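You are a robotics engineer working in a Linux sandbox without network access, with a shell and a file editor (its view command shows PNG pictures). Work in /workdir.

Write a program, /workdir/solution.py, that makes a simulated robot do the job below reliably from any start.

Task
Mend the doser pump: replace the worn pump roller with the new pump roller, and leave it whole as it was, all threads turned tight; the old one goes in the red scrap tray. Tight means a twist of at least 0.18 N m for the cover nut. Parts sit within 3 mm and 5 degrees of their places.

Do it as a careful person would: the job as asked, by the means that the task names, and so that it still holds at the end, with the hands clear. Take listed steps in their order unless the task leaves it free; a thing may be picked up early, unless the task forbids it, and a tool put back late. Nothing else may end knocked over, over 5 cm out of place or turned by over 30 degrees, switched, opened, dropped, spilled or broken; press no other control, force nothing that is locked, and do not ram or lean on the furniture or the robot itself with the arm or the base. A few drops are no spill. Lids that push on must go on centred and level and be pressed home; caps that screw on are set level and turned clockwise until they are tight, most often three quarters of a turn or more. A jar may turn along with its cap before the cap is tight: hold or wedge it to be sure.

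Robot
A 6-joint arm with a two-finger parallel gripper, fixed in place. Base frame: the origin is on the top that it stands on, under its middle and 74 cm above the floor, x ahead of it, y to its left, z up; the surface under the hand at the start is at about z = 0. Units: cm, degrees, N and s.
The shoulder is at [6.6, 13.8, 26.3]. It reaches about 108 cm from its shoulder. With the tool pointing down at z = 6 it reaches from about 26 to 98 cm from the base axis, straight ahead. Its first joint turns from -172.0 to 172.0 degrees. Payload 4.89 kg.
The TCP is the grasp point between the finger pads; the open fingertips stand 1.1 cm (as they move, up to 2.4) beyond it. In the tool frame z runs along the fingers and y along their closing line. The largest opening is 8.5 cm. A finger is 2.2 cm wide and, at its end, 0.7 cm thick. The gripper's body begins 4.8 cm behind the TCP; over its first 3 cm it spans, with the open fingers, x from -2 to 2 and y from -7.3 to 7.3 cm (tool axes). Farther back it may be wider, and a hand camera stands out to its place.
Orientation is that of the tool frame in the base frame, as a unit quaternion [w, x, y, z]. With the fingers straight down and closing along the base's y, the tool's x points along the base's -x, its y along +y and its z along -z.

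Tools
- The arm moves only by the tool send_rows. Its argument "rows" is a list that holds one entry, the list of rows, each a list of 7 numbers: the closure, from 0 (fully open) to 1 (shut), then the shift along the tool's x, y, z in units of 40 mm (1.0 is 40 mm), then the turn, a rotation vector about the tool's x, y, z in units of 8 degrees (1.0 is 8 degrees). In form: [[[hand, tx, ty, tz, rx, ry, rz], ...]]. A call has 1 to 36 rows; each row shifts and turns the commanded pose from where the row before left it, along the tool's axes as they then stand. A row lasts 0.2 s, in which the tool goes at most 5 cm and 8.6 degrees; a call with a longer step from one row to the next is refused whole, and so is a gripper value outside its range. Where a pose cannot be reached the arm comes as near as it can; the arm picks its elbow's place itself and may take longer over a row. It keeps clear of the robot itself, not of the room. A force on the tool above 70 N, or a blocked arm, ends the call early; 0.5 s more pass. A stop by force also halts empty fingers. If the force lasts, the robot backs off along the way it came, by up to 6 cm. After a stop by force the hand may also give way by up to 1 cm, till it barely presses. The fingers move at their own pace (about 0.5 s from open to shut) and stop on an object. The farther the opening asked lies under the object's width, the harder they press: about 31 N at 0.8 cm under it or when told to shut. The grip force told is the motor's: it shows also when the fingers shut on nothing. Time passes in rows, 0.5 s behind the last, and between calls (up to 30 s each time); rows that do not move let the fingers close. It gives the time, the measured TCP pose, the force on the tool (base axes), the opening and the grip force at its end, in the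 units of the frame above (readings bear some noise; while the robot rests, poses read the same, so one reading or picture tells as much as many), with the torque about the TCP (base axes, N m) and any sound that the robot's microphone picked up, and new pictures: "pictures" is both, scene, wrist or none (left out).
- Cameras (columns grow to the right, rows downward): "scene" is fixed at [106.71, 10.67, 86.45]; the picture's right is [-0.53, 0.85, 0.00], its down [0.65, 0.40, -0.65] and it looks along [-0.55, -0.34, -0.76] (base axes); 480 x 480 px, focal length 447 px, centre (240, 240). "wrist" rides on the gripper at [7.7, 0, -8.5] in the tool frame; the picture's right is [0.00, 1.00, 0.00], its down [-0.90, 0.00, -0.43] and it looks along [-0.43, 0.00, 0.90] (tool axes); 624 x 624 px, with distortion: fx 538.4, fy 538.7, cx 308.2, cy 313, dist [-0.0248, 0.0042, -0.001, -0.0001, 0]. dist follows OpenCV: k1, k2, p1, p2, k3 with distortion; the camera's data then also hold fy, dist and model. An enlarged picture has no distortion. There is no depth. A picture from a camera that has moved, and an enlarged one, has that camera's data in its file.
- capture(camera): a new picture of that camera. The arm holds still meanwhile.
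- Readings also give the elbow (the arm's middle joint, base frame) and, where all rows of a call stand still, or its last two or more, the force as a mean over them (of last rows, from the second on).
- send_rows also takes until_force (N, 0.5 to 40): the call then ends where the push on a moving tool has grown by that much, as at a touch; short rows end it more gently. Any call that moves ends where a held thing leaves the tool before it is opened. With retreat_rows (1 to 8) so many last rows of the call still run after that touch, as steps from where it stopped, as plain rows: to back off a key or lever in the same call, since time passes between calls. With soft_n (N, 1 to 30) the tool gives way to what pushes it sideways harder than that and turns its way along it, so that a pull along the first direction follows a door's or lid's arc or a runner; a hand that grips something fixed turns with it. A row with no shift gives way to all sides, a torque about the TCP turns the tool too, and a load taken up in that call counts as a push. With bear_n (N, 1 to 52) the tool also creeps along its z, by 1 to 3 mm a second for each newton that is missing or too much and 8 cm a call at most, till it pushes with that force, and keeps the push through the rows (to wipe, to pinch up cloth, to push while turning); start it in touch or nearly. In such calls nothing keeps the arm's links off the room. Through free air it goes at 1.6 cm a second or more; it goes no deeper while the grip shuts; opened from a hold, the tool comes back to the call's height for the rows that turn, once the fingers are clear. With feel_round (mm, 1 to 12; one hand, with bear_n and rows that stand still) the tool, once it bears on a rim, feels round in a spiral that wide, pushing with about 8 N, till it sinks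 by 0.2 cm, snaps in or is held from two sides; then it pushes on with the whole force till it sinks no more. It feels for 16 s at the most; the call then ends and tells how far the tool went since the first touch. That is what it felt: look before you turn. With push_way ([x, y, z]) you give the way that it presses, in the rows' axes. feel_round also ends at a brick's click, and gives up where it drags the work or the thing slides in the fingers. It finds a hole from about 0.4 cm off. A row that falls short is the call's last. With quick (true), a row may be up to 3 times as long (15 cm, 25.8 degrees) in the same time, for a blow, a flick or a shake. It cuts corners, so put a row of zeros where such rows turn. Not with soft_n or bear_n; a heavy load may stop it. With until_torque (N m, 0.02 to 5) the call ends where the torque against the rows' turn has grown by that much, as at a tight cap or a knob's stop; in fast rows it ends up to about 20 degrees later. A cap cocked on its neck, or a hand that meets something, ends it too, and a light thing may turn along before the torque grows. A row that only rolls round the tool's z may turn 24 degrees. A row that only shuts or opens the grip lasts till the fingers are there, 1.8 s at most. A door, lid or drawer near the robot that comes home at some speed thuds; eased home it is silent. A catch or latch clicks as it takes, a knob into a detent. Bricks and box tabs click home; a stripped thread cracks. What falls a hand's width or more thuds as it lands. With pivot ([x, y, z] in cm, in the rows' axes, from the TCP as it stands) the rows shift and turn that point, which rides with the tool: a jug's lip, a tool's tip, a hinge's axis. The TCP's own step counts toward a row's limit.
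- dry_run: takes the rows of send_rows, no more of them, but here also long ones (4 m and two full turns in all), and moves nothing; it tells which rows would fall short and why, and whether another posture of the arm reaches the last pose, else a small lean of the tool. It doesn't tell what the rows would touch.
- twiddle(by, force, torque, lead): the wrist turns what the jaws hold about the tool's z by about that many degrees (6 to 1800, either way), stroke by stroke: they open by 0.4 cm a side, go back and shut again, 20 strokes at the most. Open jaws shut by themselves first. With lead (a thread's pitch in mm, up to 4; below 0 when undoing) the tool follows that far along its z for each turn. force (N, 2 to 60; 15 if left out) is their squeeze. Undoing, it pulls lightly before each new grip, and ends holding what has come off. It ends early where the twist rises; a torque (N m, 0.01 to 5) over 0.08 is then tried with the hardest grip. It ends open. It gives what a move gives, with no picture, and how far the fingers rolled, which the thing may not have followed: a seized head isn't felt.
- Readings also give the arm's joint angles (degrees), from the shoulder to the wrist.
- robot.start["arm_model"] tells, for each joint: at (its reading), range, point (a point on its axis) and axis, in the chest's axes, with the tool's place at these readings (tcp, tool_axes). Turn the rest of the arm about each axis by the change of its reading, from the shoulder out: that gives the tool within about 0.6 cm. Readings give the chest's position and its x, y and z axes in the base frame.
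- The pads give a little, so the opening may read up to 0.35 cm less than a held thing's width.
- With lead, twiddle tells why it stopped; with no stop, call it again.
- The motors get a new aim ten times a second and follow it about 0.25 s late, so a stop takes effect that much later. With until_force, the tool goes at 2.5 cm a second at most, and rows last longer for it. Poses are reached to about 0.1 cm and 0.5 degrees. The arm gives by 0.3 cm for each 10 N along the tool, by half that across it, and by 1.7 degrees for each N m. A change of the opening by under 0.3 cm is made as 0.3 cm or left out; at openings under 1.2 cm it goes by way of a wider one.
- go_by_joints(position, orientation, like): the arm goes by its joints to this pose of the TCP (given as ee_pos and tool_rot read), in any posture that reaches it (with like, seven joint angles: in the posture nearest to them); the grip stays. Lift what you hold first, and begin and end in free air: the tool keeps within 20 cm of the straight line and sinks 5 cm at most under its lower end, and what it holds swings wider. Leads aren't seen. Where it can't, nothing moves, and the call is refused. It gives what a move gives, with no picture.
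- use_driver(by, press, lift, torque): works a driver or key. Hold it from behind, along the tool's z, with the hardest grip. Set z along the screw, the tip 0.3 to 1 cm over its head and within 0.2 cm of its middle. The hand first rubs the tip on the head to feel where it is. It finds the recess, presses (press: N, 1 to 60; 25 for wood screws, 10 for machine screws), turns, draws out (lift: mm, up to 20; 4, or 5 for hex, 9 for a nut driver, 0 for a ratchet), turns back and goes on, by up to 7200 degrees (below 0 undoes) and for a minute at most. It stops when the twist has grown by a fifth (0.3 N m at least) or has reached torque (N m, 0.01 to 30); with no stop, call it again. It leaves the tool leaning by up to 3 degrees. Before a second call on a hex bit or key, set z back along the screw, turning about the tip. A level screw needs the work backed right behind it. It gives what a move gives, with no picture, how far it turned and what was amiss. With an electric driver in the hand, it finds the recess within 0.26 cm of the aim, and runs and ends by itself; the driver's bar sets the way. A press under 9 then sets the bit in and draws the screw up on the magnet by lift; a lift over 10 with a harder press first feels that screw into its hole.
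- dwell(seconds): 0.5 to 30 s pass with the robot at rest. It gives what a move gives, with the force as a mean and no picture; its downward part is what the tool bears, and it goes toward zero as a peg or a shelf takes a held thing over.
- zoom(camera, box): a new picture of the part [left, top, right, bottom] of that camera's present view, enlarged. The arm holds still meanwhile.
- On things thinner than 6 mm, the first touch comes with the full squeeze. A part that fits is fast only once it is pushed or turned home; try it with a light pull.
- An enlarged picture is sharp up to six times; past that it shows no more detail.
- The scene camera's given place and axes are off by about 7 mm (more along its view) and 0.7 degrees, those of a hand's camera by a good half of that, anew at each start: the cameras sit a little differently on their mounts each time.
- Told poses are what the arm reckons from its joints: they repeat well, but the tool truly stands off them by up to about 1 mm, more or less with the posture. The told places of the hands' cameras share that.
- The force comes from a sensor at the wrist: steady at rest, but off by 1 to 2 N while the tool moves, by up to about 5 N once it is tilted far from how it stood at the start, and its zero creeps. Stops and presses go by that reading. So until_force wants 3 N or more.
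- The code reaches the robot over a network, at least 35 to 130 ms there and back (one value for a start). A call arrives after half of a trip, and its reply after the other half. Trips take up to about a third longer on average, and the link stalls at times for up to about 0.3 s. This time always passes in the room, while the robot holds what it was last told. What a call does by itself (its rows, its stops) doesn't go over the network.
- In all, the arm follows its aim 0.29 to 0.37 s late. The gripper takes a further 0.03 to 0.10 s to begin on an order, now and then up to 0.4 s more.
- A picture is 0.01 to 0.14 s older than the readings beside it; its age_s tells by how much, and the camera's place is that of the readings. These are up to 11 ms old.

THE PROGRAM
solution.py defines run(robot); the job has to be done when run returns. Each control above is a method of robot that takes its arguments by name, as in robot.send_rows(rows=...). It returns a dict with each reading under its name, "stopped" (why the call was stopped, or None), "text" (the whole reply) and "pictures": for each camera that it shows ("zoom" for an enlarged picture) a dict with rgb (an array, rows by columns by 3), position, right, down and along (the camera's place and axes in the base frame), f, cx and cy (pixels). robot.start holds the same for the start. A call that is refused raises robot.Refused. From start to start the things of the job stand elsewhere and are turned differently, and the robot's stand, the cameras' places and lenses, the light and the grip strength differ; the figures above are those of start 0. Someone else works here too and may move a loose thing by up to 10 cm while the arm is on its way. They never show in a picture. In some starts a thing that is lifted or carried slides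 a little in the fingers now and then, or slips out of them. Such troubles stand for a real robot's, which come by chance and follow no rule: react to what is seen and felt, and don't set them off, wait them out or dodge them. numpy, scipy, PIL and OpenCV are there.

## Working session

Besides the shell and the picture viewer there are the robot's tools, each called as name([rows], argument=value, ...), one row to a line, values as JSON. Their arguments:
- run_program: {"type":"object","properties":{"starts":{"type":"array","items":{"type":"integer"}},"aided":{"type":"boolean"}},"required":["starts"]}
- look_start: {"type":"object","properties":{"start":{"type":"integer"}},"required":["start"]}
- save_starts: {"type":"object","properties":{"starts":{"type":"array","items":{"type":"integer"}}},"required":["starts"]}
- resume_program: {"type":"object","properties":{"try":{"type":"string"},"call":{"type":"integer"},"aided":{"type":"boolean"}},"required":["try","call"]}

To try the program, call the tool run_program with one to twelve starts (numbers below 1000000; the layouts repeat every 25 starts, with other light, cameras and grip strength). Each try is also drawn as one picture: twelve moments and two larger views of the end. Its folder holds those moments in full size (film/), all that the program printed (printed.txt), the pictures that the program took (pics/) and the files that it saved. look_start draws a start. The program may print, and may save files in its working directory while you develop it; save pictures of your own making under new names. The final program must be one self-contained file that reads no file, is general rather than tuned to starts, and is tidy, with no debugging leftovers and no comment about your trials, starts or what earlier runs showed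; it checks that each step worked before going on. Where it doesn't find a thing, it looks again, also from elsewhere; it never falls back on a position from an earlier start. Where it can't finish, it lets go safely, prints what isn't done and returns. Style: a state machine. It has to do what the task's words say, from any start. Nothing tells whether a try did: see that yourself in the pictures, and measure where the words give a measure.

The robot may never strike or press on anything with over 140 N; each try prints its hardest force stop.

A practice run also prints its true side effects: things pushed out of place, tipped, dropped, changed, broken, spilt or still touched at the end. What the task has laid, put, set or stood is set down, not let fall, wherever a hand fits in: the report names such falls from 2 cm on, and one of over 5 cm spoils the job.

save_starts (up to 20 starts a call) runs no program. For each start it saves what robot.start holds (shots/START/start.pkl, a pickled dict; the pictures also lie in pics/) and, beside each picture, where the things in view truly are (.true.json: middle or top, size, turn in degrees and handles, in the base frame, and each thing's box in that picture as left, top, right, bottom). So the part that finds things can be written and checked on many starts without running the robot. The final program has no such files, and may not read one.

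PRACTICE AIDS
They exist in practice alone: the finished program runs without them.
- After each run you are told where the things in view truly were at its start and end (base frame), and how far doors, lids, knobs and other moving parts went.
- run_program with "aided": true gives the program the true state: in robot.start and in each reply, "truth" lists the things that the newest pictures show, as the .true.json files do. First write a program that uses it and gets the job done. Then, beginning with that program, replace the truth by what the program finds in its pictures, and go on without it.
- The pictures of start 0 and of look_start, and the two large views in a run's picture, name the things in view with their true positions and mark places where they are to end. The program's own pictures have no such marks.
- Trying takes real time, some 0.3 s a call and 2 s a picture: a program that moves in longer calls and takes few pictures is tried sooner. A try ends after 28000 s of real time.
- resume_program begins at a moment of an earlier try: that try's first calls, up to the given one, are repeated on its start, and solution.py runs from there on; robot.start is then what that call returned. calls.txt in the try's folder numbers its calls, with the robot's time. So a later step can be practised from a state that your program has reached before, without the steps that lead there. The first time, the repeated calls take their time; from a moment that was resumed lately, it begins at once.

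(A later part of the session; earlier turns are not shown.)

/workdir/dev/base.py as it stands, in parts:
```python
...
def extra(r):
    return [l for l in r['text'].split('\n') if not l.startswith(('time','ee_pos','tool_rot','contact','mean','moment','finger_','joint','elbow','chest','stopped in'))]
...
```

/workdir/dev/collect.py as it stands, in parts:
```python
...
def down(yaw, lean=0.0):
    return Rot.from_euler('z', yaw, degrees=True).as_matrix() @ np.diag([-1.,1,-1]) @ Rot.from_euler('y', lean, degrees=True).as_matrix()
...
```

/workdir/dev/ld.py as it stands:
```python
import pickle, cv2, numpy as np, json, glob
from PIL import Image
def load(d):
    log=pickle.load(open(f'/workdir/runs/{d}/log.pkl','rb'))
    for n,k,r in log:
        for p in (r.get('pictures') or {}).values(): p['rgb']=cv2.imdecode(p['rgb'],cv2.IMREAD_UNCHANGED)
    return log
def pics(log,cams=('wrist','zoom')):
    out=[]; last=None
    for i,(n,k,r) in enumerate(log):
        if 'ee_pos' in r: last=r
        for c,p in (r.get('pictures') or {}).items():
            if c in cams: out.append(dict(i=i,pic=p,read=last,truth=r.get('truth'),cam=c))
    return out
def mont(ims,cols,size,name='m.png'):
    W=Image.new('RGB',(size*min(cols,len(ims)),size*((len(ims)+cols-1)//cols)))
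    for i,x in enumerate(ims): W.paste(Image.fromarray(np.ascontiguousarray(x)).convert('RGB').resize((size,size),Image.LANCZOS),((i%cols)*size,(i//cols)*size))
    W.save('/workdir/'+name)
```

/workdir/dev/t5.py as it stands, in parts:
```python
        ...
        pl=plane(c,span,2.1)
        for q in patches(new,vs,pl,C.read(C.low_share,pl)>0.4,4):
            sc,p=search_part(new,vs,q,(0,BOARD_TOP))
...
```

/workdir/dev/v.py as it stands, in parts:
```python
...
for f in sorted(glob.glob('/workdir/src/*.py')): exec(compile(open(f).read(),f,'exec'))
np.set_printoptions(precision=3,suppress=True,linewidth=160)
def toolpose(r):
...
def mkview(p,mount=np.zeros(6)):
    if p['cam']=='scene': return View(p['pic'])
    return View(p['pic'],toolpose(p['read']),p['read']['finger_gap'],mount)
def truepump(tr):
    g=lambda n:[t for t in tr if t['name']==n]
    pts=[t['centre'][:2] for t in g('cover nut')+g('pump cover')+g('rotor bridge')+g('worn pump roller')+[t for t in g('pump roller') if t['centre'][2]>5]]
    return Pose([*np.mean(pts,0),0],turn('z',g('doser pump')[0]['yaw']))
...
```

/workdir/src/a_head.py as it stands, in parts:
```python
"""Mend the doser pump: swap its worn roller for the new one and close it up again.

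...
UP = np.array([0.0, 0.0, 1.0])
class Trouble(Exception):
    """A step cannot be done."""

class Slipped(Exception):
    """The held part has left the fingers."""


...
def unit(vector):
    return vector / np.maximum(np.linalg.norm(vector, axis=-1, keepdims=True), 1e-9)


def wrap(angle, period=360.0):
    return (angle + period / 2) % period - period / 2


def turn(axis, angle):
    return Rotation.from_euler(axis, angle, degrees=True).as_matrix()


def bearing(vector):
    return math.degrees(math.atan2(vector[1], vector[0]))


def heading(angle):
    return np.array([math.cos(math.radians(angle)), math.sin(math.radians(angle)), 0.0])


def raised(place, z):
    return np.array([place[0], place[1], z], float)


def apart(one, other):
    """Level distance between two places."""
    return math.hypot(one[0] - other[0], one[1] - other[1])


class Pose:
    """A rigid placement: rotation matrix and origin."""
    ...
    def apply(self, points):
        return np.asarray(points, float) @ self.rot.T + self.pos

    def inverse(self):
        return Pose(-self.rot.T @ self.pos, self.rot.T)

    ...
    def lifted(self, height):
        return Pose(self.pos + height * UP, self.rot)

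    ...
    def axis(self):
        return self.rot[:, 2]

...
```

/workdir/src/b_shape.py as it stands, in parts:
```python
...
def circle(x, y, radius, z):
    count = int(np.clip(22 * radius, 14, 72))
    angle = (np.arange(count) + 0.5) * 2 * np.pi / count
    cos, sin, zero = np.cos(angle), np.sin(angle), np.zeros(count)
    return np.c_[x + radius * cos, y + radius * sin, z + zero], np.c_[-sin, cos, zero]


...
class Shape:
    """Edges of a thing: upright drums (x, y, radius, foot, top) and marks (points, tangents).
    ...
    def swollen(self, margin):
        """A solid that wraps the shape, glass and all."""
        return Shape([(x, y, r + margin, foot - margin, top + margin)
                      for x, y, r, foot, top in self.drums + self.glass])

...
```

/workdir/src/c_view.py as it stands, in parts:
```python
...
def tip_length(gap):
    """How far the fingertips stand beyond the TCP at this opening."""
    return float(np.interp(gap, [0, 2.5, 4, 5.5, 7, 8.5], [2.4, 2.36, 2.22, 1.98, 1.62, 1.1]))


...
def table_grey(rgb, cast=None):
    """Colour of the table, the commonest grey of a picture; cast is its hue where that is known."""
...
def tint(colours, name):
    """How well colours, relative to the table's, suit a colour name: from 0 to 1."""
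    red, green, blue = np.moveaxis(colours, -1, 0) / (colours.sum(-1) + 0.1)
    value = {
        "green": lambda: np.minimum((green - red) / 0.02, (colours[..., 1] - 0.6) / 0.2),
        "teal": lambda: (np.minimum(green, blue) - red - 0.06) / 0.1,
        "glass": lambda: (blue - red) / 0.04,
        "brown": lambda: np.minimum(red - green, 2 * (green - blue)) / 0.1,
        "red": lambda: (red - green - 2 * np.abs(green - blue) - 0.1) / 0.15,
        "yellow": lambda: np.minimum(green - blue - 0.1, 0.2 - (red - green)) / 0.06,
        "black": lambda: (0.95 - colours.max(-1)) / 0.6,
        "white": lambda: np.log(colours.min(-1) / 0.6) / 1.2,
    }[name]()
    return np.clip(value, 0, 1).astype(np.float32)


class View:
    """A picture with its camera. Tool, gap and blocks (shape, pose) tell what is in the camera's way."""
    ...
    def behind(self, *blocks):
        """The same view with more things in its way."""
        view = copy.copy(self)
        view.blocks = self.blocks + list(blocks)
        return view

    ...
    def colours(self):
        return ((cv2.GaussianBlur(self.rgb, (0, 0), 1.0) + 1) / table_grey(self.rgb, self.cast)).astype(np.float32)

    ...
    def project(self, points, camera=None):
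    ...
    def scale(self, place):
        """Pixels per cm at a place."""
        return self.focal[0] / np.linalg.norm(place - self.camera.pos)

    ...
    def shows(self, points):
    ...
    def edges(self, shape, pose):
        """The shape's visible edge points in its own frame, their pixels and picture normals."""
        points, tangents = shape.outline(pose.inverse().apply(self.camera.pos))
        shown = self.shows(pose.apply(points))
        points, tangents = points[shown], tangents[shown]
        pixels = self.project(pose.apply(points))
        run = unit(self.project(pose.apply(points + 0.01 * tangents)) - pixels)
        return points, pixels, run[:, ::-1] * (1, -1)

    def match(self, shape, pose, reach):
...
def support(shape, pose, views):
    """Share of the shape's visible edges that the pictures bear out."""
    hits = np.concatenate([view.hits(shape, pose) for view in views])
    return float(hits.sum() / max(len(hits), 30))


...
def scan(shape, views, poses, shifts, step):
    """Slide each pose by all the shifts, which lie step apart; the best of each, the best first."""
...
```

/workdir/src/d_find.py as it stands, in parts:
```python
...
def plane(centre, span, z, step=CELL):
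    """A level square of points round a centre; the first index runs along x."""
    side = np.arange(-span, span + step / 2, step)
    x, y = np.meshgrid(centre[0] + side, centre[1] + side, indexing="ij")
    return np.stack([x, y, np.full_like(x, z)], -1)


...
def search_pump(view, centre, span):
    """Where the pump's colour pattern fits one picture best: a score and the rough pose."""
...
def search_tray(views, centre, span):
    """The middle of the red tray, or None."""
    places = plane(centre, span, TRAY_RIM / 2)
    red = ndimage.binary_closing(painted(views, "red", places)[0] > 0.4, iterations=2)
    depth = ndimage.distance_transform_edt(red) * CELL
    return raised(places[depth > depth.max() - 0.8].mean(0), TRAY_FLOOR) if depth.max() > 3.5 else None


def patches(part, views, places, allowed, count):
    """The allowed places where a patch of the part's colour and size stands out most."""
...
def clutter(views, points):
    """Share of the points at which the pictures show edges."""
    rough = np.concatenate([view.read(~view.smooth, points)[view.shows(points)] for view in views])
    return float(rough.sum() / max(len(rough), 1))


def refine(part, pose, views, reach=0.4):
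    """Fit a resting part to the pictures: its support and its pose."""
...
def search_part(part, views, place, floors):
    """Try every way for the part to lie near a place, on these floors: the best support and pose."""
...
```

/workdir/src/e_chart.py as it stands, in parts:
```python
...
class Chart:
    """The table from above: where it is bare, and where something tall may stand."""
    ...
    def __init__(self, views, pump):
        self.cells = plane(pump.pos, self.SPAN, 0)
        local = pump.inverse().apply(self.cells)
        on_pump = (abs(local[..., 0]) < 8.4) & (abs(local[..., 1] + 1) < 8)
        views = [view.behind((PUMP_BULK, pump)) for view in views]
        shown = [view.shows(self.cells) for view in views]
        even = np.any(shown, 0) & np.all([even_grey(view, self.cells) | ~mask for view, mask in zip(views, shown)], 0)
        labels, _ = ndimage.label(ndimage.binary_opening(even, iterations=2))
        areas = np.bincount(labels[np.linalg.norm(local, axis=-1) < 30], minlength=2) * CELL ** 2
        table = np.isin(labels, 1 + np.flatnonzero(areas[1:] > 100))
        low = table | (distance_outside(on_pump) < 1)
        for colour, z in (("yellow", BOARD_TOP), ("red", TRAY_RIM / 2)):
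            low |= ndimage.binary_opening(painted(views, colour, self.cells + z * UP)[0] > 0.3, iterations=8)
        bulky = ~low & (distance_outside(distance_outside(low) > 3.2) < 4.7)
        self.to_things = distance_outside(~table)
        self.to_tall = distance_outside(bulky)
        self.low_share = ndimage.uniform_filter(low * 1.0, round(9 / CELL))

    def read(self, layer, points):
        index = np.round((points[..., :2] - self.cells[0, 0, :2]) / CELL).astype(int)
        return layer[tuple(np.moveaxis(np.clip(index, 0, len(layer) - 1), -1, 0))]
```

View /workdir/m.png

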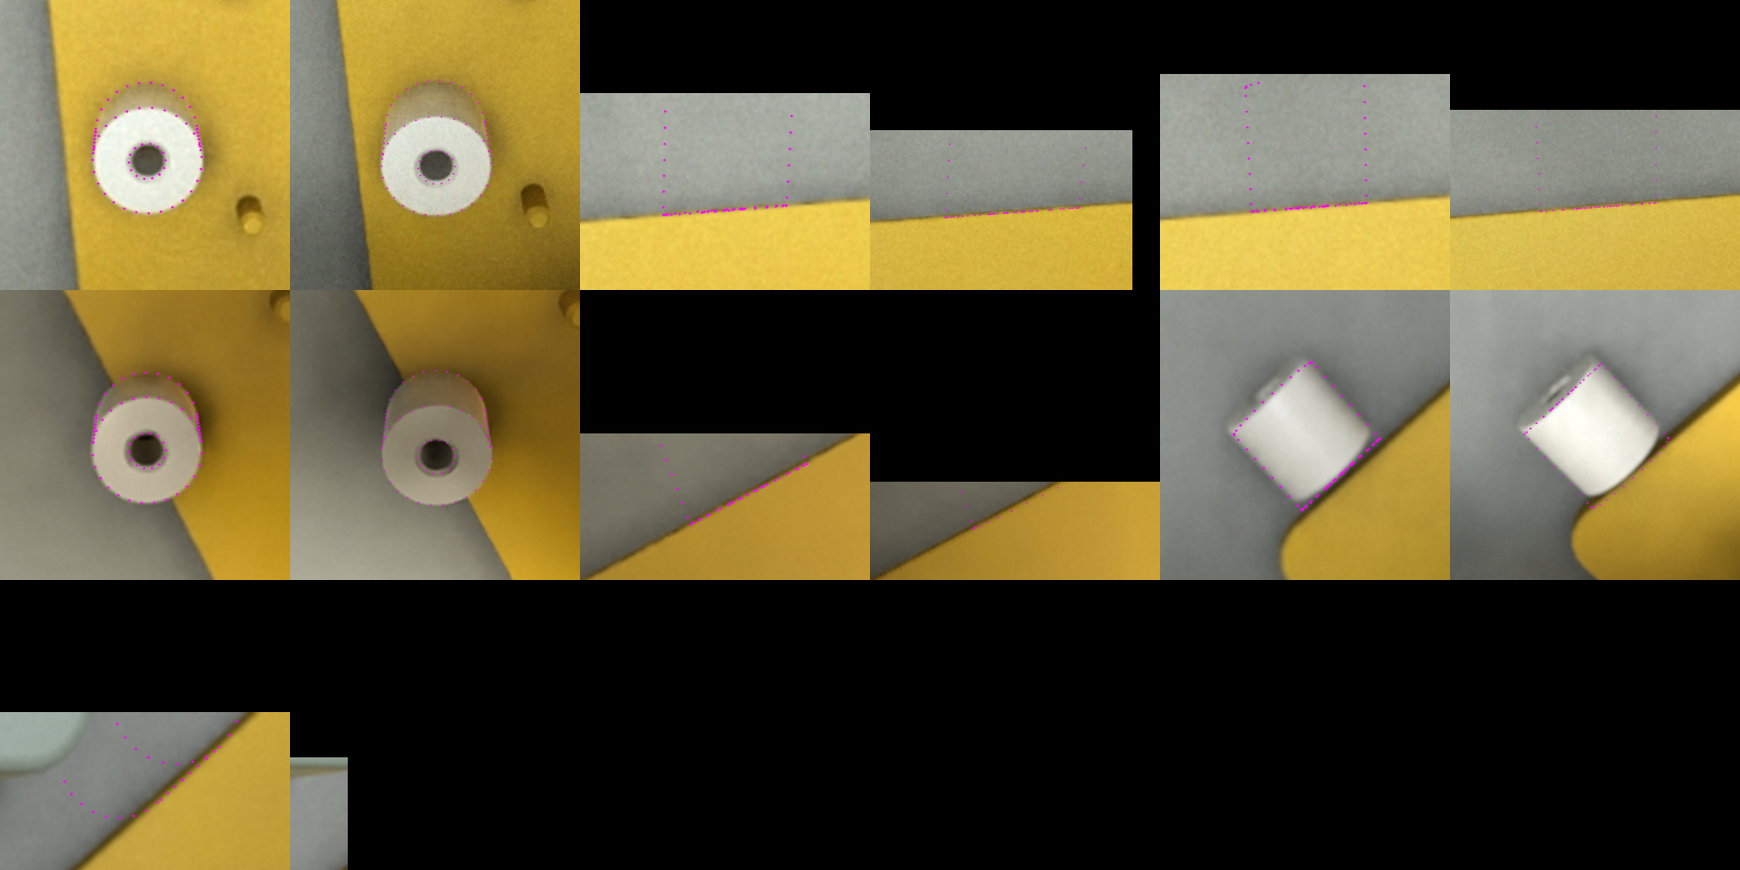

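```bash
cd /workdir; python - <<'E'
s=open('src/c_view.py').read()
s=s.replace('''        pixels = self.project(pose.apply(points))
        run = unit(self.project(pose.apply(points + 0.01 * tangents)) - pixels)
        return points, pixels, run[:, ::-1] * (1, -1)''','''        pixels = self.project(pose.apply(points))
        run = unit(self.project(pose.apply(points + 0.01 * tangents)) - pixels)
        _, spaced = np.unique(np.round(pixels / (0.22 * self.scale(pose.pos))) @ (1, 1e4), return_index=True)
        return points[spaced], pixels[spaced], run[spaced, ::-1] * (1, -1)''')
s=s.replace('"white": lambda: np.log(colours.min(-1) / 0.6) / 1.2,','"white": lambda: np.log(np.where(red - blue > 0.12, 0.85, colours.min(-1)) / 0.6) / 1.2,')
open('src/c_view.py','w').write(s)
s=open('src/e_chart.py').read()
s=s.replace("        self.low_share = ndimage.uniform_filter(low * 1.0, round(9 / CELL))\n","")
open('src/e_chart.py','w').write(s)
E
sed -i 's/C.read(C.low_share,pl)>0.4/C.read(C.to_tall,pl)>1/' dev/t5.py; python dev/t5.py
```

```text
0 1.00/0.24* [0.19 0.13 0.07] 0 - | 0.92/0.13* [ 0.21  0.02 -0.1 ] 0 |
1 0.92/0.02* [ 0.04 -0.16  0.07] 0 - | 0.83/0.00* [-0.05 -0.13 -0.02] 0 |
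2 0.92/0.04* [-0.42 -0.13  0.71] 0 - | 0.82/0.00* [-0.02  0.11 -0.04] 0 |
3 1.00/0.25* [ 0.22 -0.06  0.07] 0 - | 0.92/0.13* [ 0.13 -0.   -0.05] 0 0.44/0.08 0.45/0.08 |
4 0.93/0.01* [ 0.03 -0.1   0.02] 0 | 0.85/0.00* [ 0.03 -0.11  0.02] 0 - |
5 0.86/0.01* [ 0.21 -0.03  0.09] 0 - | 0.81/0.00* [ 0.12 -0.06 -0.03] 0 - |
6 0.99/0.25* [0.02 0.04 0.05] 0 - | 0.90/0.14* [-0.   -0.01 -0.02] 0 |
7 0.88/0.00* [0.13 0.05 0.04] 0 - | 0.83/0.00* [0.14 0.04 0.05] 0 - |
8 0.69/0.20* [-0.04  0.08  0.08] 89 0.47/0.34 - - | 0.72/0.09* [-0.21  0.32 -0.25] 103 0.42/0.18 |
9 0.90/0.02* [ 0.02 -0.15  0.03] 0 - - - | 0.82/0.03* [-0.11 -0.02 -0.02] 0 |
10 0.91/0.22* [-0.25 -0.28  0.03] 0 | 0.89/0.10* [-0.06 -0.11 -0.03] 0 - |
11 0.93/0.00* [-0.14 -0.16  0.04] 0 - - - | 0.84/0.00* [-0.12 -0.03  0.05] 0 - |
```

```bash
cd /workdir; cat > src/f_arm.py <<'E'
# ---------------------------------------------------------------- the arm

DOWN = np.diag([-1.0, 1.0, -1.0])
FULL_GAP = 8.5
ROLL_RANGE = 160.0


def hand(place, yaw, lean=0.0):
    """The tool pointing down. Its camera looks along yaw; a lean above zero raises the camera."""
    return Pose(place, turn("z", yaw) @ DOWN @ turn("y", lean))


def facing(place):
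    """The yaw at which the wrist's roll is in the middle of its range."""
    way = (place[0] - 6.0, place[1])
    return bearing(way) - math.degrees(math.asin(min(1.0, 13.4 / math.hypot(*way))))


def roll(place, yaw):
    return wrap(yaw - facing(place))


def attitude(pose):
    """A tool pose's yaw, unwrapped as the wrist has it, and its lean as a rotation vector."""
    _, _, z, w = Rotation.from_matrix(pose.rot @ DOWN).as_quat()
    yaw = math.degrees(2 * math.atan2(z, w))
    lean = Rotation.from_matrix(turn("z", -yaw) @ pose.rot @ DOWN).as_rotvec(degrees=True)
    return np.r_[facing(pose.pos) + roll(pose.pos, yaw), lean]


def between(start, goal, stride):
    """Poses from start to goal in steps that fit a row."""
    first, change = attitude(start), attitude(goal) - attitude(start)
    count = max(1, math.ceil(np.linalg.norm(goal.pos - start.pos) / stride), math.ceil(np.linalg.norm(change) / 8))
    poses = []
    for share in np.arange(1, count + 1) / count:
        yaw, *lean = first + share * change
        rot = turn("z", yaw) @ Rotation.from_rotvec(lean, degrees=True).as_matrix() @ DOWN
        poses.append(Pose(start.pos + share * (goal.pos - start.pos), rot))
    return poses


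class Arm:
    """Moves of the tool. While it holds a part, any move raises Slipped once the part is gone."""

    def __init__(self, robot):
        self.robot, self.closure, self.held_width = robot, 0.0, None
        self.note(robot.start)

    def note(self, reply):
        w, x, y, z = reply["tool_rot"]
        self.pose = Pose(reply["ee_pos"], Rotation.from_quat([x, y, z, w]).as_matrix())
        self.gap, self.force = reply["finger_gap"], np.array(reply["contact_force"])
        self.stopped = reply["stopped"]
        if self.held_width and self.gap < self.held_width - 0.6:
            self.held_width = None
            raise Slipped

    @property
    def yaw(self):
        return attitude(self.pose)[0]

    def send(self, rows, **options):
        """Send rows; tells whether something stopped them."""
        for first in range(0, len(rows), 36):
            self.note(self.robot.send_rows(rows=[rows[first:first + 36]], **options))
            if self.stopped:
                return True
        return False

    def still(self, count=1):
        return [[self.closure, 0, 0, 0, 0, 0, 0]] * count

    def rows(self, goals, stride=4.0):
        rows, last = [], self.pose
        for goal in goals:
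            for pose in between(last, goal, stride):
                step = last.inverse() @ pose
                spin = Rotation.from_matrix(step.rot).as_rotvec(degrees=True)
                rows.append([self.closure, *(step.pos / 4).tolist(), *(spin / 8).tolist()])
                last = pose
            rows += self.still()
        return rows

    def reaches(self, *goals):
        return "short" not in self.robot.dry_run(rows=[self.rows(goals, 100.0)[:36]])["text"]

    def move(self, *goals, stride=4.0):
        """Go through the poses in free air."""
        if self.send(self.rows(goals, stride) + self.still()):
            raise Blocked(f"the arm was stopped: {self.stopped}")
        if np.linalg.norm(self.pose.pos - goals[-1].pos) > 1.0:
            raise Blocked("a place is out of reach")

    def feel(self, goal, force=3.0, stride=0.2):
        """Go slowly towards a pose; tells whether a touch ended the way."""
        return self.send(self.rows([goal], stride), until_force=force)

    def rise(self, height):
        self.move(self.pose.lifted(height), stride=2.0)

    def roll_rows(self, angle, rate=22.0, lead=0.0):
        """Rows that raise the yaw by angle while the tool draws back by lead per turn."""
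        count = max(1, math.ceil(abs(angle) / rate))
        return [[self.closure, 0, 0, -lead * angle / 360 / count / 4, 0, 0, -angle / count / 8]] * count

    def roll_to(self, yaw):
        if self.send(self.roll_rows(yaw - self.yaw) + self.still(2)):
            raise Blocked(f"the arm was stopped: {self.stopped}")

    def aim_gap(self, gap):
        """Set the opening that the next rows ask for."""
        self.closure, self.held_width = float(np.clip(1 - gap / FULL_GAP, 0, 1)), None

    def open(self, gap):
        self.aim_gap(gap)
        self.send(self.still(2))

    def grip(self, width):
        """Shut on a part; tells whether the opening matches its width."""
        self.open(0.0)
        self.held_width = width if abs(self.gap - width) < 0.4 else None
        return self.held_width is not None


E
python - <<'E'
s=open('/workdir/src/a_head.py').read()
s=s.replace('''class Slipped(''','''class Blocked(Trouble):
    """The arm did not get where it was sent."""


class Slipped(''')
s=s.replace('''def apart(''','''def levelling(axis):
    """The least rotation that points an axis up."""
    return Rotation.align_vectors([UP], [axis])[0].as_matrix()


def apart(''')
open('/workdir/src/a_head.py','w').write(s)
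E
cat > /tmp/a.py <<'E'
exec(open('/workdir/dev/v.py').read())
cal=pickle.load(open('/workdir/dev/cal.pkl','rb'))
# lean of the leaflet by photo-consistency
for s in (2,3):
    log=load(f'009_start{s}'); P=pics(log); V=[mkview(p,cal[s][2]) for p in P[1:5]]
    t=[t for p in P for t in p['truth'] if t['name']=='doser pump leaflet'][0]; L=Pose(raised(t['centre'],0),turn('z',t['yaw']))
    res=[]
    for sg in (1,-1):
      for off in np.arange(8.4,10,0.2):
        for lean in range(10,45,1):
            u,h=np.meshgrid(np.arange(-20,20,.3),np.arange(1,24,.3)); pts=L.apply(np.stack([u,sg*(off-h*np.tan(np.radians(lean))),h],-1))
            I=[(v.read(v.rgb.mean(-1),pts),v.shows(pts)) for v in V]; sc=[]
            for i in range(4):
                m=I[i][1]&I[i-1][1]
                if m.sum()>500: sc.append(np.corrcoef(I[i][0][m],I[i-1][0][m])[0,1])
            if sc: res.append((np.mean(sc),sg,off,lean))
    print(sorted(res)[-2:])
log=load('009_start0'); print(log[3][2].keys()); print(log[1][2]['tool_rot'],log[1][2]['ee_pos'],log[1][2]['text'])
E
python /tmp/a.py; grep -rn "dry_run" runs/*/calls.txt | head -3
```

```text
[(np.float64(0.9644030311337713), -1, np.float64(9.399999999999997), 26), (np.float64(0.9766181780663197), -1, np.float64(9.799999999999995), 28)]
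[(np.float64(0.9846028287080856), -1, np.float64(9.799999999999995), 30), (np.float64(0.9906915556385788), -1, np.float64(9.799999999999995), 29)]
dict_keys(['stopped', 'text', 'taken', 'truth', 'pictures'])
[0.001, -0.002, 1.0, 0.001] [43.76, 11.92, 44.97] time: 2.3
ee_pos: [43.76, 11.92, 44.97]
tool_rot: [0.001, -0.002, 1.0, 0.001]
contact_force: [-0.1, -0.3, 0.3]
mean force: [-0.58, -0.22, 0.87]
moment: [0.03, -0.03, -0.01]
finger_gap: 8.53
finger_force: 0.1
joint angles: [-2.3, -16.3, 0.0, 103.3, 87.1, 89.9, -2.5]
elbow: [-5.91, 1.2, 67.11]
joints allow a turn about the tool's z of: [170.0, -170.0]
chest position: [-0.01, -0.02, 26.31]
chest axes: [[1.0, 0.0, 0.0], [0.0, 1.0, 0.0], [0.0, 0.0, 1.0]]
```

```bash
cd /workdir; cat > src/g_job.py <<'E'
# ---------------------------------------------------------------- the job

SURVEY_Z, TRAVEL_Z, ABOVE_ALL = 45.0, 21.0, 34.0
NEAR_REACH, FAR_REACH = 31.0, 86.0
LEAN_LOW, LEAN_HIGH = -36.0, 56.0
SEEN = 0.5                # support at which a thing counts as seen
SNUG, TIGHT = 0.12, 0.32  # twist that ends the running down, and the final twist
TRIES = 8

# Level discs that wrap the hand: place in the tool's frame, radius, and how far it hangs below that.
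HAND = np.array([(0, 2.4, 1.2, 1.4, 1.2), (0, -2.4, 1.2, 1.4, 1.2), (0, 4.3, -3.5, 2.4, 1.8), (0, -4.3, -3.5, 2.4, 1.8),
                 (0, 0, -9, 4.5, 3.5), (8.3, 0, -8.5, 3.2, 2.4), (0, 0, -17, 6, 4), (0, 0, -26, 12, 5)])


@dataclass(eq=False)
class Part:
    name: str
    kind: Kind
    colour: str
    seat: tuple            # its place in the pump's frame
    where: str = "pump"    # pump, hand, loose or tray
    pose: Pose = None      # where it was last seen or put
    spot: Pose = None      # where it waits while the pump is open

    @property
    def bulk(self):
        return self.kind.shape.swollen(0.3), self.pose


class Job:
    """The state machine: each state is a method that returns the next state."""

    def __init__(self, robot):
        self.robot, self.arm = robot, Arm(robot)
        self.mount, self.cast = np.zeros(6), None
        self.pump = self.chart = self.tray = self.held = None
        self.nuts = [Part(f"cover nut {number}", NUT, "black", (x, 0, NUT_SEAT))
                     for number, x in ((1, STUD_X), (2, -STUD_X))]
        self.cover = Part("cover", COVER, "glass", (0, 0, COVER_SEAT))
        self.bridge = Part("rotor bridge", BRIDGE, "teal", (0, 0, BRIDGE_SEAT))
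        self.worn = Part("worn roller", ROLLER, "brown", (0, -PIN_Y, ROLLER_SEAT))
        self.sound = Part("sound roller", ROLLER, "white", (0, PIN_Y, ROLLER_SEAT))
        self.new = Part("new roller", ROLLER, "white", (0, -PIN_Y, ROLLER_SEAT), "loose")
        self.parts = [*self.nuts, self.cover, self.bridge, self.worn, self.sound, self.new]
        self.steps = [(part, "loose") for part in (*self.nuts, self.cover, self.bridge)] + [(self.worn, "tray")]
        self.steps += [(part, "pump") for part in (self.new, self.bridge, self.cover, *self.nuts)]
        self.tries, self.views, self.avoid = 0, [], []

    @property
    def part(self):
        return self.steps[0][0]

    @property
    def goal(self):
        return self.steps[0][1]

    def run(self):
        state = self.survey
        while state:
            try:
                state = state()
            except Slipped:
                state = self.slipped
            except (Trouble, self.robot.Refused) as trouble:
                state = self.give_up(trouble)

    # ---- looking

    def look(self):
        picture = self.robot.capture(camera="wrist")["pictures"]["wrist"]
        return View(picture, self.arm.pose, self.arm.gap, self.mount, self.cast)

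    def look_round(self, place, z, count):
        """Pictures from over a place, the hand rolled evenly round."""
        place = raised(place, z) * (*[min(1.0, (FAR_REACH - max(0, z - 25)) / apart(place, (0, 0)))] * 2, 1)
        yaws = facing(place) + (np.arange(count) - (count - 1) / 2) * min(360 / count, 150)
        yaws = yaws if roll(self.arm.pose.pos, self.arm.yaw) < 0 else yaws[::-1]
        self.travel(hand(place, yaws[0]))
        views = [self.look()]
        for yaw in yaws[1:]:
            self.arm.roll_to(yaw)
            views.append(self.look())
        return views

    def others(self, part):
        """The other parts whose places are known."""
        return [other for other in self.parts if other is not part and other.pose and other.where != "hand"]

    def unmasked(self, views, part):
        """The views with the other parts, and the pump if the part is off it, blanked out."""
        blocks = [other.bulk for other in self.others(part) if other.where != "pump" or other.kind is not COVER]
        if not self.on_pump(part.pose.pos):
            blocks.append((PUMP_BULK, self.pump))
        return [view.behind(*blocks) for view in views]

    def on_pump(self, places):
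        local = self.pump.inverse().apply(places)
        return (abs(local[..., 0]) < 8.4) & (abs(local[..., 1] + 1) < 8)

    def pump_shape(self, without=None):
        return sum((part.kind.shape.at(*part.seat) for part in self.parts
                    if part.where == "pump" and part is not without), HOUSING)

    def set_pump(self, pose):
        self.pump = pose
        for part in self.parts:
            if part.where == "pump":
                part.pose = pose @ Pose(part.seat)

    def sight_pump(self, view):
        """Correct the pump's pose by a close picture; tells whether the pump is there."""
        shape = self.pump_shape()
        pose = fit(shape, self.pump, [view], (0.3, 0.3, 0, 0, 0, 1.5), reach=0.25)
        LOG("pump", (pose.pos - self.pump.pos)[:2], wrap(pose.yaw - self.pump.yaw), support(shape, pose, [view]))
        if support(shape, pose, [view]) < 0.45:
            return False
        self.set_pump(pose)
        return True

    def sight_held(self):
        """Take a picture and find how the part sits in the fingers; returns the view past the part."""
        view, tool, kind = self.look(), self.arm.pose, self.part.kind
        slack = (0.3, 0.05, 0.2, 0.5, 4, 0 if kind.is_round else 2)
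        slides = np.array([(x, 0, z) for x in np.arange(-1, 1.1, 0.2) for z in np.arange(-0.4, 1.1, 0.2)])
        middle = Pose((0, 0, kind.height - kind.bite / 2))
        tipped = [tool @ Pose((self.held @ middle).pos, turn("y", angle) @ self.held.rot) @ middle.inverse()
                  for angle in range(-30, 31, 6)]
        guesses = [tool @ self.held] + scan(kind.shape, [view], tipped, slides @ tool.rot.T, 0.2)[:2]
        poses = [fit(kind.shape, guess, [view], slack, 0.2, tool.rot) for guess in guesses]
        scores = [support(kind.shape, pose, [view]) for pose in poses]
        best = int(np.argmax(np.array(scores) + (0.06, 0, 0)))
        LOG("held", scores, (tool.inverse() @ poses[best]).pos - self.held.pos, Rotation.from_matrix((tool.inverse() @ poses[best]).rot @ self.held.rot.T).as_rotvec(degrees=True))
        if scores[best] > 0.35:
            self.held = tool.inverse() @ poses[best]
        return view.behind((Shape(kind.shape.drums).swollen(0.1), tool @ self.held))

    # ---- finding room

    def solids(self):
        """Drums (x, y, radius, top) round the pump and the parts that lie, or are to lie, beside it."""
        drums = [(*self.pump.apply((x, y, 0))[:2], radius, top) for x, y, radius, _, top in PUMP_BULK.drums]
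        for part in self.parts:
            pose = part.pose if part.where == "loose" else part.spot
            if pose and part is not self.part:
                drums += [(*pose.apply((x, y, 0))[:2], radius, pose.pos[2] + top)
                          for x, y, radius, _, top in part.kind.shape.drums + part.kind.shape.glass]
        return drums + self.avoid

    def hand_room(self, places, rot):
        """For a tool at each of the places, the level room round each disc of the hand."""
        points = np.asarray(places)[..., None, :] + HAND[:, :3] @ rot.T
        level = points[..., 2] - HAND[:, 4]
        room = self.chart.read(self.chart.to_tall, points) + np.where(level > 10, 0.35 * level, 0)
        room = np.where(level > 27, 99, room)
        for x, y, radius, top in self.solids():
            distance = np.hypot(points[..., 0] - x, points[..., 1] - y) - radius
            room = np.where(level < top, np.minimum(room, distance), room)
        return room - HAND[:, 3]

    def crowding(self, places, rot, first=0):
        return (np.maximum(2.5 - self.hand_room(places, rot)[..., first:], 0) ** 2).sum(-1)

    def best_yaw(self, place, yaws, extra=lambda yaw: 0):
        """The yaw that leaves the hand most room at a place, and is near the present one."""
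        def cost(yaw):
            turning = abs(roll(place, yaw) - roll(self.arm.pose.pos, self.arm.yaw))
            return self.crowding(place, hand(place, yaw).rot, first=2) + extra(yaw) + turning / 400
        return min((yaw for yaw in yaws if abs(roll(place, yaw)) < ROLL_RANGE), key=cost)

    def free_places(self, footprint):
        """Places within reach, and how far a footprint (x, y, radius) stays from all things at each."""
        places = self.chart.cells[::2, ::2].reshape(-1, 3)
        distance = np.linalg.norm(places, axis=1)
        places = places[(distance > NEAR_REACH) & (distance < FAR_REACH)
                        & (self.chart.read(self.chart.to_things, places) > 2)]
        points = places[:, None] + footprint * (1, 1, 0)
        room = self.chart.read(self.chart.to_things, points)
        for x, y, radius, _ in self.solids():
            room = np.minimum(room, np.hypot(points[..., 0] - x, points[..., 1] - y) - radius)
        return places, (room - footprint[:, 2]).min(1)

    def choose_spot(self, kind):
        """A pose on bare table near the pump, with room for the part and for the hand."""
        drums = np.array(kind.shape.drums + kind.shape.glass)
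        best = math.inf, None
        for yaw in range(0, 360, 20):
            places, room = self.free_places(np.c_[(drums[:, :3] @ turn("z", yaw).T)[:, :2], drums[:, 2]])
            tools = places + self.grip_height(kind) * UP
            cost = (np.linalg.norm(places - self.pump.pos, axis=1) / 6 + 1.5 * np.maximum(4.5 - room, 0) ** 2
                    + self.crowding(tools, hand(UP, yaw + kind.across).rot) + np.where(room < 0.5, math.inf, 0))
            if len(cost) and cost.min() < best[0]:
                best = cost.min(), Pose(places[cost.argmin()], turn("z", yaw))
        if best[1] is None:
            raise Trouble("there is no room to lay a part down")
        return best[1]

    def choose_sweep(self, place):
        """The widest range of yaws through which the hand can roll over a nut."""
        rolls = np.arange(-ROLL_RANGE, ROLL_RANGE + 1, 10)
        rooms = np.array([self.hand_room(place, hand(place, facing(place) + angle).rot)[5] for angle in rolls])
        for steps in (30, 25, 20, 15):
            least = np.lib.stride_tricks.sliding_window_view(rooms, steps + 1).min(1)
            if least.max() > 1.5:
                break
        return facing(place) + rolls[[least.argmax(), least.argmax() + steps]]

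    # ---- moving

    @staticmethod
    def grip_height(kind):
        return kind.height - kind.bite + tip_length(kind.width)

    def travel(self, goal):
        """Up, across and down to a pose."""
        start = self.arm.pose
        height = max(start.pos[2], goal.pos[2])
        if apart(start.pos, goal.pos) > 1.5 or abs(attitude(goal) - attitude(start)).max() > 12:
            way = np.linspace(start.pos, goal.pos, 30)
            clear = self.chart and self.chart.read(self.chart.to_tall, way).min() > -1
            height = max(height, TRAVEL_Z if clear else ABOVE_ALL)
        self.arm.move(Pose(raised(start.pos, height), start.rot), Pose(raised(goal.pos, height), goal.rot), goal)

    def placing(self, pose, yaw):
        """The tool's pose, near this yaw, that gives the held part a pose; round parts may spin."""
        rot = hand(pose.pos, yaw).rot
        rot = levelling(pose.rot.T @ rot @ self.held.axis) @ pose.rot.T @ rot
        if not self.part.kind.is_round:
            rot = turn("z", -wrap(bearing(rot @ self.held.rot[:, 0]), 180)) @ rot
        return Pose(pose.pos - pose.rot @ rot @ self.held.pos, pose.rot @ rot)

    def held_yaws(self, pose):
        kind = self.part.kind
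        if kind.is_round:
            return np.arange(0, 360, 15)
        return pose.yaw + self.arm.yaw - (self.arm.pose @ self.held).yaw + np.array([0, 180])

    def let_go(self, where):
        """Open the fingers and draw them off the part."""
        part = self.part
        part.where, part.pose = where, self.arm.pose @ self.held
        self.arm.open(part.kind.width + 1.2)
        self.arm.rise(3.5)

    def set_down(self, tool, where):
        """Lower the held part till it stands, with the tool at about this pose; tells whether it does."""
        self.travel(tool.lifted(4))
        early = self.arm.feel(tool.lifted(0.6), 5.0, 0.5)
        touched = early or self.arm.feel(tool.lifted(-1.0), 3.0, 0.15)
        LOG("set down", early, touched, self.arm.pose.pos - tool.pos, self.arm.force)
        if early or not touched:
            self.arm.rise(5)
            return False
        self.let_go(where)
        return True

    def retry(self, state, reason):
        LOG("retry", self.part.name, reason)
        self.tries += 1
        if self.tries > TRIES:
            raise Trouble(f"the {self.part.name} {reason}")
        return state

    # ---- states: getting the lie of the land

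    def survey(self):
        """Find the pump, calibrate the hand camera on it, and chart the table."""
        self.arm.move(Pose(raised(self.arm.pose.pos, SURVEY_Z), self.arm.pose.rot))
        scene = View(self.robot.capture(camera="scene")["pictures"]["scene"])
        score, rough = search_pump(scene, (55, 0), 65)
        for lookout in ([rough.pos] if score > 0.02 else []) + [55 * heading(angle) for angle in (0, -45, 45)]:
            if self.find_pump(lookout):
                return self.plan
        raise Trouble("the pump was not found")

    def find_pump(self, lookout):
        views = self.look_round(lookout, SURVEY_Z, 6)
        self.cast = np.median([unit(table_grey(view.rgb)) for view in views], axis=0)
        for view in views:
            view.cast = self.cast
        score, pose = max((search_pump(view, lookout, 45) for view in views[::2]), key=lambda entry: entry[0])
        if score < 0.04:
            return False
        if apart(pose.pos, lookout) > 5:
            views = self.look_round(pose.pos, SURVEY_Z, 6)
        close = self.look_round(pose.pos, TRAVEL_Z, 4)
        shape = self.pump_shape()
        heads = Shape([(x, 0, NUT.radius, NUT_SEAT + 2.6, NUT_SEAT + NUT.height) for x in (STUD_X, -STUD_X)])
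        for model, pictures, reach in ((heads, views, 1.3), (heads, views + close, 0.6), (shape, views + close, 0.15)):
            pose, self.mount = fit(model, pose, pictures, (1, 1, 0, 0, 0, 5), reach, mount=self.mount)
        LOG("survey", score, pose.pos, pose.yaw, self.mount, support(shape, pose, close))
        if support(shape, pose, close) < 0.4:
            self.mount = np.zeros(6)
            return False
        self.set_pump(pose)
        self.views, self.chart = views, Chart(views, pose)
        return True

    def plan(self):
        """Note the tray and the new roller, and pick spots for the parts that come off."""
        self.tray = search_tray(self.views, self.pump.pos, 55)
        self.spot_part(self.new, self.views, self.pump.pos, 55)
        for part in (self.cover, self.bridge, *self.nuts[::-1]):
            part.spot = self.choose_spot(part.kind)
            LOG("spot", part.name, part.spot.pos, part.spot.yaw)
        if not self.new.pose or self.new.pose.tilt > 10:
            self.steps.insert(0, (self.new, "loose"))
        return self.next_step

    def spot_part(self, part, views, centre, span):
        """Search the pictures for a loose part; tells whether it was found."""
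        known = [other.bulk for other in self.others(part) if other.where != "pump" or other.kind is not COVER]
        views = [view.behind(*known) for view in views]
        levels = [((0, BOARD_TOP), False), ((BODY_TOP + 0.2,), True)]
        levels += [((COVER_TOP,), True)] if self.cover.where == "pump" else []
        best = SEEN, None
        for floors, on_pump in levels if part.pose else levels[:1]:
            places = plane(centre, span, np.mean(floors) + 0.7 * part.kind.height)
            allowed = (self.on_pump(places) == on_pump) & (self.chart.read(self.chart.to_tall, places) > 0)
            seeing = views if on_pump else [view.behind((PUMP_BULK, self.pump)) for view in views]
            for place in patches(part, seeing, places, allowed, 3):
                best = max(best, search_part(part, seeing, place, floors), key=lambda entry: entry[0])
        LOG("spotted", part.name, best[0], best[1] and (best[1].pos, best[1].tilt))
        if best[1]:
            part.pose = self.upended(part, best[1])
        return best[1] is not None

    @staticmethod
    def upended(part, pose):
        """A roller is the same either way up."""
        if part.kind is ROLLER and pose.axis[2] < 0:
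            return pose @ Pose((0, 0, ROLLER.height), turn("y", 180))
        return pose

    def next_step(self):
        self.tries = 0
        if not self.steps:
            return self.inspect
        LOG("STEP", self.part.name, self.goal)
        return self.approach if self.part.where == "pump" else self.examine

    def step_done(self):
        self.steps.pop(0)
        return self.next_step

    def examine(self):
        """Look at a loose part from two sides."""
        part = self.part
        if not part.pose:
            return self.search
        self.arm.aim_gap(6.5)
        self.views = self.look_round(part.pose.pos, TRAVEL_Z + (4 if part.kind is COVER else 0), 2)
        score, pose = refine(part, part.pose, self.unmasked(self.views, part))
        LOG("examine", score, pose.pos - part.pose.pos, pose.tilt)
        if score > 0.7 or score > SEEN and np.linalg.norm(pose.pos - part.pose.pos) < 0.3:
            part.pose = pose
        elif not self.spot_part(part, self.views, part.pose.pos, 13):
            return self.retry(self.search, "was not found")
        return self.approach

    def search(self):
        """Look for a missing part: where it was last seen, then all over the table."""
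        part = self.part
        self.arm.aim_gap(FULL_GAP)
        lookouts = [(part.pose.pos, 30.0)] if part.pose else []
        lookouts += [(self.pump.pos + distance * heading(angle), SURVEY_Z)
                     for distance, angle in ((0, 0), (22, 0), (22, 100), (22, -100))]
        for place, z in lookouts:
            if self.spot_part(part, self.look_round(place, z, 5), place, z):
                return self.examine
        raise Trouble(f"the {part.name} was not found")

    def slipped(self):
        self.part.where, self.part.pose = "loose", Pose(raised(self.arm.pose.pos, 0))
        return self.retry(self.search, "keeps slipping from the fingers")

    # ---- states: taking a part

    def grasp_pose(self, part):
        kind, pose = part.kind, part.pose
        place = pose.pos + self.grip_height(kind) * UP
        if part.where == "pump" and kind is NUT:
            return hand(place, self.choose_sweep(place)[0])
        if part.where == "pump" or not kind.is_round:
            return hand(place, self.best_yaw(place, pose.yaw + kind.across + np.array([0, 180])))
        tips = np.array([(x, side * (kind.width / 2 + y), 0) for x in np.arange(-1.4, 1.5, 0.2)
                         for y in np.arange(0.5, 1.9, 0.2) for side in (1, -1)])
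        views = [view.behind((kind.shape.swollen(0.15), pose)) for view in self.views]
        return hand(place, self.best_yaw(place, np.arange(0, 360, 15), lambda yaw: 100 * clutter(
            views, pose.pos + 0.8 * UP + tips @ turn("z", yaw).T)))

    def approach(self):
        """Hover over the part and look once more."""
        part = self.part
        self.arm.aim_gap(6.5)
        grasp = self.grasp_pose(part)
        self.travel(grasp.lifted(4))
        view = self.look()
        if part.where == "pump":
            if not self.sight_pump(view):
                return self.retry(self.refind_pump, "was not in its place")
        else:
            score, pose = refine(part, part.pose, self.unmasked([view], part), reach=0.25)
            LOG("approach", score, pose.pos - part.pose.pos)
            if score < 0.4:
                return self.retry(self.examine, "was not where it had been seen")
            part.pose = pose
        return self.grasp

    def refind_pump(self):
        raise Trouble("the pump has moved")

    def grasp(self):
        """Lower the fingers round the part and shut them."""
        part, kind = self.part, self.part.kind
        yaw = self.arm.yaw
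        if not kind.is_round:
            yaw += wrap(part.pose.yaw + kind.across - yaw, 180)
        grasp = hand(part.pose.pos + self.grip_height(kind) * UP, yaw)
        self.arm.aim_gap(kind.width + 1.2)
        self.arm.move(grasp.lifted(kind.bite + 0.8))
        if self.arm.feel(grasp, 5.0, 0.3) or not self.arm.grip(kind.width):
            LOG("grasp", self.arm.stopped, self.arm.gap)
            self.arm.open(kind.width + 1.2)
            self.arm.rise(4)
            return self.retry(self.approach if part.where == "pump" else self.examine, "could not be gripped")
        LOG("grasped", self.arm.gap, self.arm.pose.pos - grasp.pos, self.arm.force)
        self.held = self.arm.pose.inverse() @ part.pose
        return self.unscrew if kind is NUT and part.where == "pump" else self.lift

    def unscrew(self):
        """Turn the nut off in strokes, till a light pull lifts it."""
        arm, stud = self.arm, self.part.pose.pos
        low, high = self.choose_sweep(arm.pose.pos)
        turned = 0.0
        while turned < 3600:
            stroke = high - arm.yaw
            arm.send(arm.roll_rows(stroke, lead=PITCH) + arm.still())
            turned += stroke
            height = self.grip_height(NUT) + PITCH * turned / 360
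            if turned > 1400 and self.pulls_free():
                LOG("off", turned)
                return self.lift
            arm.open(NUT.width + 1.0)
            arm.roll_to(low)
            arm.move(hand(stud + height * UP, low))
            if not arm.grip(NUT.width):
                raise Trouble("a cover nut could not be gripped")
        raise Trouble("a cover nut does not come off")

    def pulls_free(self):
        """Pull lightly at the gripped nut and come back; tells whether it followed."""
        start = self.arm.pose
        held_back = self.arm.feel(start.lifted(0.4), 4.0, 0.1)
        LOG("pull", held_back, self.arm.pose.pos[2] - start.pos[2], self.arm.force)
        if held_back:
            self.arm.send(self.arm.rows([start]))
        return not held_back

    def lift(self):
        """Draw the part straight up, clear of pins and pegs."""
        self.part.where = "hand"
        if self.arm.feel(self.arm.pose.lifted(3.6), 40.0, 0.5):
            raise Trouble(f"the {self.part.name} is stuck")
        return {"loose": self.park, "tray": self.scrap, "pump": self.seat}[self.goal]

    # ---- states: putting a part

    def park(self):
        """Stand the part on its spot."""
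        part = self.part
        part.spot = part.spot or self.choose_spot(part.kind)
        yaw = self.best_yaw(part.spot.pos + self.grip_height(part.kind) * UP, self.held_yaws(part.spot))
        self.travel(self.placing(part.spot, yaw).lifted(5))
        self.sight_held()
        if self.set_down(self.placing(part.spot, yaw), "loose"):
            return self.step_done
        self.avoid.append((*part.spot.pos[:2], part.kind.radius, 5.0))
        part.spot = None
        return self.retry(self.park, "found no place to stand")

    def scrap(self):
        """Stand the worn roller in the tray."""
        lookouts = [(self.tray, 25.0, 3)] if self.tray is not None else []
        for place, z, count in lookouts + [(self.pump.pos + 20 * heading(angle), SURVEY_Z, 5) for angle in (0, 110, -110)]:
            views = [view.behind((ROLLER.shape.swollen(0.5), view.tool @ self.held))
                     for view in self.look_round(place, z, count)]
            self.tray = search_tray(views, place, z + 5)
            if self.tray is not None:
                break
        else:
            raise Trouble("the scrap tray was not found")
        spot = Pose(self.tray)
        yaw = self.best_yaw(spot.pos + self.grip_height(ROLLER) * UP, self.held_yaws(spot))
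        self.travel(self.placing(spot, yaw).lifted(6))
        self.sight_held()
        if self.set_down(self.placing(spot, yaw), "tray"):
            return self.step_done
        return self.retry(self.scrap, "could not be set in the tray")

    def seat(self):
        """Lower the part over its pins or studs."""
        part, kind, arm = self.part, self.part.kind, self.arm
        seat = self.pump @ Pose(part.seat)
        place = seat.pos + self.grip_height(kind) * UP
        if kind is NUT:
            yaw = self.choose_sweep(place)[1]
        else:
            yaw = self.best_yaw(place, seat.yaw + kind.across + np.array([0, 180]))
        entry = (STUD_TOP if kind in (NUT, COVER) else PIN_TOP) - seat.pos[2]
        self.travel(self.placing(seat, yaw).lifted(entry + 1.5))
        if not self.sight_pump(self.sight_held()):
            return self.retry(self.refind_pump, "has no pump to go on")
        tool = self.placing(self.pump @ Pose(part.seat), yaw)
        arm.move(tool.lifted(entry + 0.4))
        LOG("over", arm.pose.pos - tool.pos, Rotation.from_matrix(arm.pose.rot @ tool.rot.T).as_rotvec(degrees=True))
        arm.feel(tool.lifted(-0.5), 4.0, 0.12)
        short = arm.pose.pos[2] - tool.pos[2]
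        LOG("seat", short, arm.pose.pos - tool.pos, arm.force, arm.stopped)
        if short > (1.0 if kind is NUT else 0.25):
            arm.move(tool.lifted(entry + 1.5), stride=1.0)
            return self.retry(self.seat, "does not go on")
        if kind is NUT:
            return self.screw
        self.let_go("pump")
        return self.check_seat

    def screw(self):
        """Run the nut down its thread in strokes, then tighten it."""
        arm, part = self.arm, self.part
        part.where = "pump"
        stud = self.pump.apply(part.seat)
        low, high = self.choose_sweep(arm.pose.pos)
        turned, foot = 0.0, (arm.pose @ self.held).pos[2]
        while turned < 3600:
            start = arm.yaw
            rows = arm.roll_rows(low - start, 22.0 if turned < 1500 else 10.0, PITCH)
            snug = arm.send(rows + arm.still(), until_torque=SNUG)
            turned += start - arm.yaw
            LOG("stroke", turned, snug, arm.pose.pos, arm.force)
            if snug:
                break
            arm.open(NUT.width + 1.0)
            arm.roll_to(high)
            arm.move(hand(raised(stud, foot - PITCH * turned / 360 + self.grip_height(NUT)), high))
            if not arm.grip(NUT.width):
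                raise Trouble("a cover nut could not be gripped")
        arm.open(NUT.width + 1.0)
        arm.roll_to((low + high) / 2)
        arm.move(hand(stud + self.grip_height(NUT) * UP, (low + high) / 2))
        reply = self.robot.twiddle(by=180, force=30, lead=10 * PITCH, torque=TIGHT)
        arm.note(reply)
        LOG("twiddle", reply["text"])
        arm.open(NUT.width + 1.2)
        arm.rise(3.5)
        return self.check_seat

    def check_seat(self):
        """See that the part sits in its place."""
        part = self.part
        self.arm.open(6.5)
        view = self.look()
        self.sight_pump(view)
        seat = self.pump @ Pose(part.seat)
        pose = fit(part.kind.shape, seat, [view], (0.2, 0.2, 0.3, 2, 2, 0 if part.kind.is_round else 2), 0.3)
        LOG("check", support(part.kind.shape, seat, [view]), support(part.kind.shape, pose, [view]), pose.pos - seat.pos, pose.tilt)
        return self.step_done

    # ---- states: the end

    def inspect(self):
        self.arm.move(Pose(raised(self.arm.pose.pos, ABOVE_ALL), self.arm.pose.rot))
        print("The pump is mended.")

    def give_up(self, trouble):
        print(f"Not finished: {trouble}.")
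        for part, goal in self.steps:
            print(f"Not done: {part.name} to {goal}")


def run(robot):
    Job(robot).run()
E
cat > dev/rec.py <<'E'


# ---- development wrapper (not part of the final program) ----
import pickle as _pk, time as _time
_L=[]; _REC=[]
def _f(x):
    if isinstance(x,(float,np.floating)): return f'{x:.2f}'
    if isinstance(x,(list,tuple,np.ndarray)): return '['+' '.join(_f(v) for v in x)+']'
    return str(x)
def LOG(*a):
    _L.append(f'{len(_REC[0].log)-1 if _REC else 0:4d} '+' '.join(_f(x) for x in a)); open('trace.txt','a').write(_L[-1]+'\n')
class _Rec:
    def __init__(s, robot):
        s._r=robot; s.start=robot.start; s.Refused=robot.Refused; s.log=[('start',{},s._slim(robot.start))]
    def _slim(s,r):
        r=dict(r); r['real']=_time.time()
        if r.get('pictures'):
            r['pictures']={k:{**v,'rgb':cv2.imencode('.png',np.ascontiguousarray(v['rgb']))[1]} for k,v in r['pictures'].items()}
        return r
    def __getattr__(s,n):
        f=getattr(s._r,n)
        def g(**k):
            r=f(**k); s.log.append((n,k,s._slim(r))); return r
        return g
_run=run
def run(robot):
    rec=_Rec(robot); _REC.append(rec); t=_time.time()
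    try: _run(rec)
    finally:
        _pk.dump(rec.log,open('log.pkl','wb')); print('real',round(_time.time()-t),'retries',sum('retry' in l for l in _L))
E
cat > dev/build.sh <<'E'
#!/bin/bash
cd /workdir; cat src/*.py dev/rec.py $1 > solution.py; python -m pyflakes solution.py 2>/dev/null; python -c "import ast;ast.parse(open('solution.py').read())"; wc -l solution.py
E
chmod +x dev/build.sh; dev/build.sh; sed -i 's/^np.set_printoptions/LOG=print\nnp.set_printoptions/' dev/v.py
cat > /tmp/a.py <<'E'
exec(open('/workdir/dev/v.py').read())
import types,time
cal=pickle.load(open('/workdir/dev/cal.pkl','rb')); ims=[]
for s in range(12):
    log=load(f'009_start{s}'); P=pics(log); pump=Pose(cal[s][0],cal[s][1]); V=[mkview(p,cal[s][2]) for p in P[1:5]]
    for v in V: v.cast=cal[s][3]
    LOG=lambda *a:None
    t=time.time(); J=Job(types.SimpleNamespace(start=log[0][2])); J.set_pump(pump); J.views=V; J.chart=C=Chart(V,pump); J.plan()
    im=np.stack([(C.to_tall<0)*200,(C.to_things<0)*100,np.clip(C.to_things*10,0,255)],-1).astype(np.uint8); im=cv2.resize(im,None,fx=2,fy=2)
    px=lambda p:tuple(int(a) for a in np.round((np.array(p[:2])-C.cells[0,0,:2])*4)[::-1])
    J.steps=[(J.sound,'')]
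    for x,y,r,top in J.solids(): cv2.circle(im,px((x,y)),int(r*4),(255,255,255))
    sw=[]
    for n in J.nuts:
        pl=n.pose.pos+5*UP; lo,hi=J.choose_sweep(pl); sw.append(hi-lo)
        for y in np.arange(lo,hi+1,10): cv2.circle(im,px(pl-11.5*heading(y)),1,(255,255,0))
    print(s,sw,round(time.time()-t,1)); ims.append(im)
mont(ims,4,430)
E
python /tmp/a.py
```

```text
1332 solution.py
0 [np.float64(300.0), np.float64(300.0)] 7.2
1 [np.float64(300.0), np.float64(300.0)] 7.9
2 [np.float64(300.0), np.float64(300.0)] 6.0
3 [np.float64(300.0), np.float64(300.0)] 7.1
4 [np.float64(300.0), np.float64(300.0)] 7.2
5 [np.float64(300.0), np.float64(300.0)] 5.0
6 [np.float64(300.0), np.float64(300.0)] 7.1
7 [np.float64(300.0), np.float64(300.0)] 6.9
8 [np.float64(300.0), np.float64(300.0)] 7.1
9 [np.float64(300.0), np.float64(300.0)] 7.2
10 [np.float64(300.0), np.float64(300.0)] 5.9
11 [np.float64(300.0), np.float64(300.0)] 6.0
```

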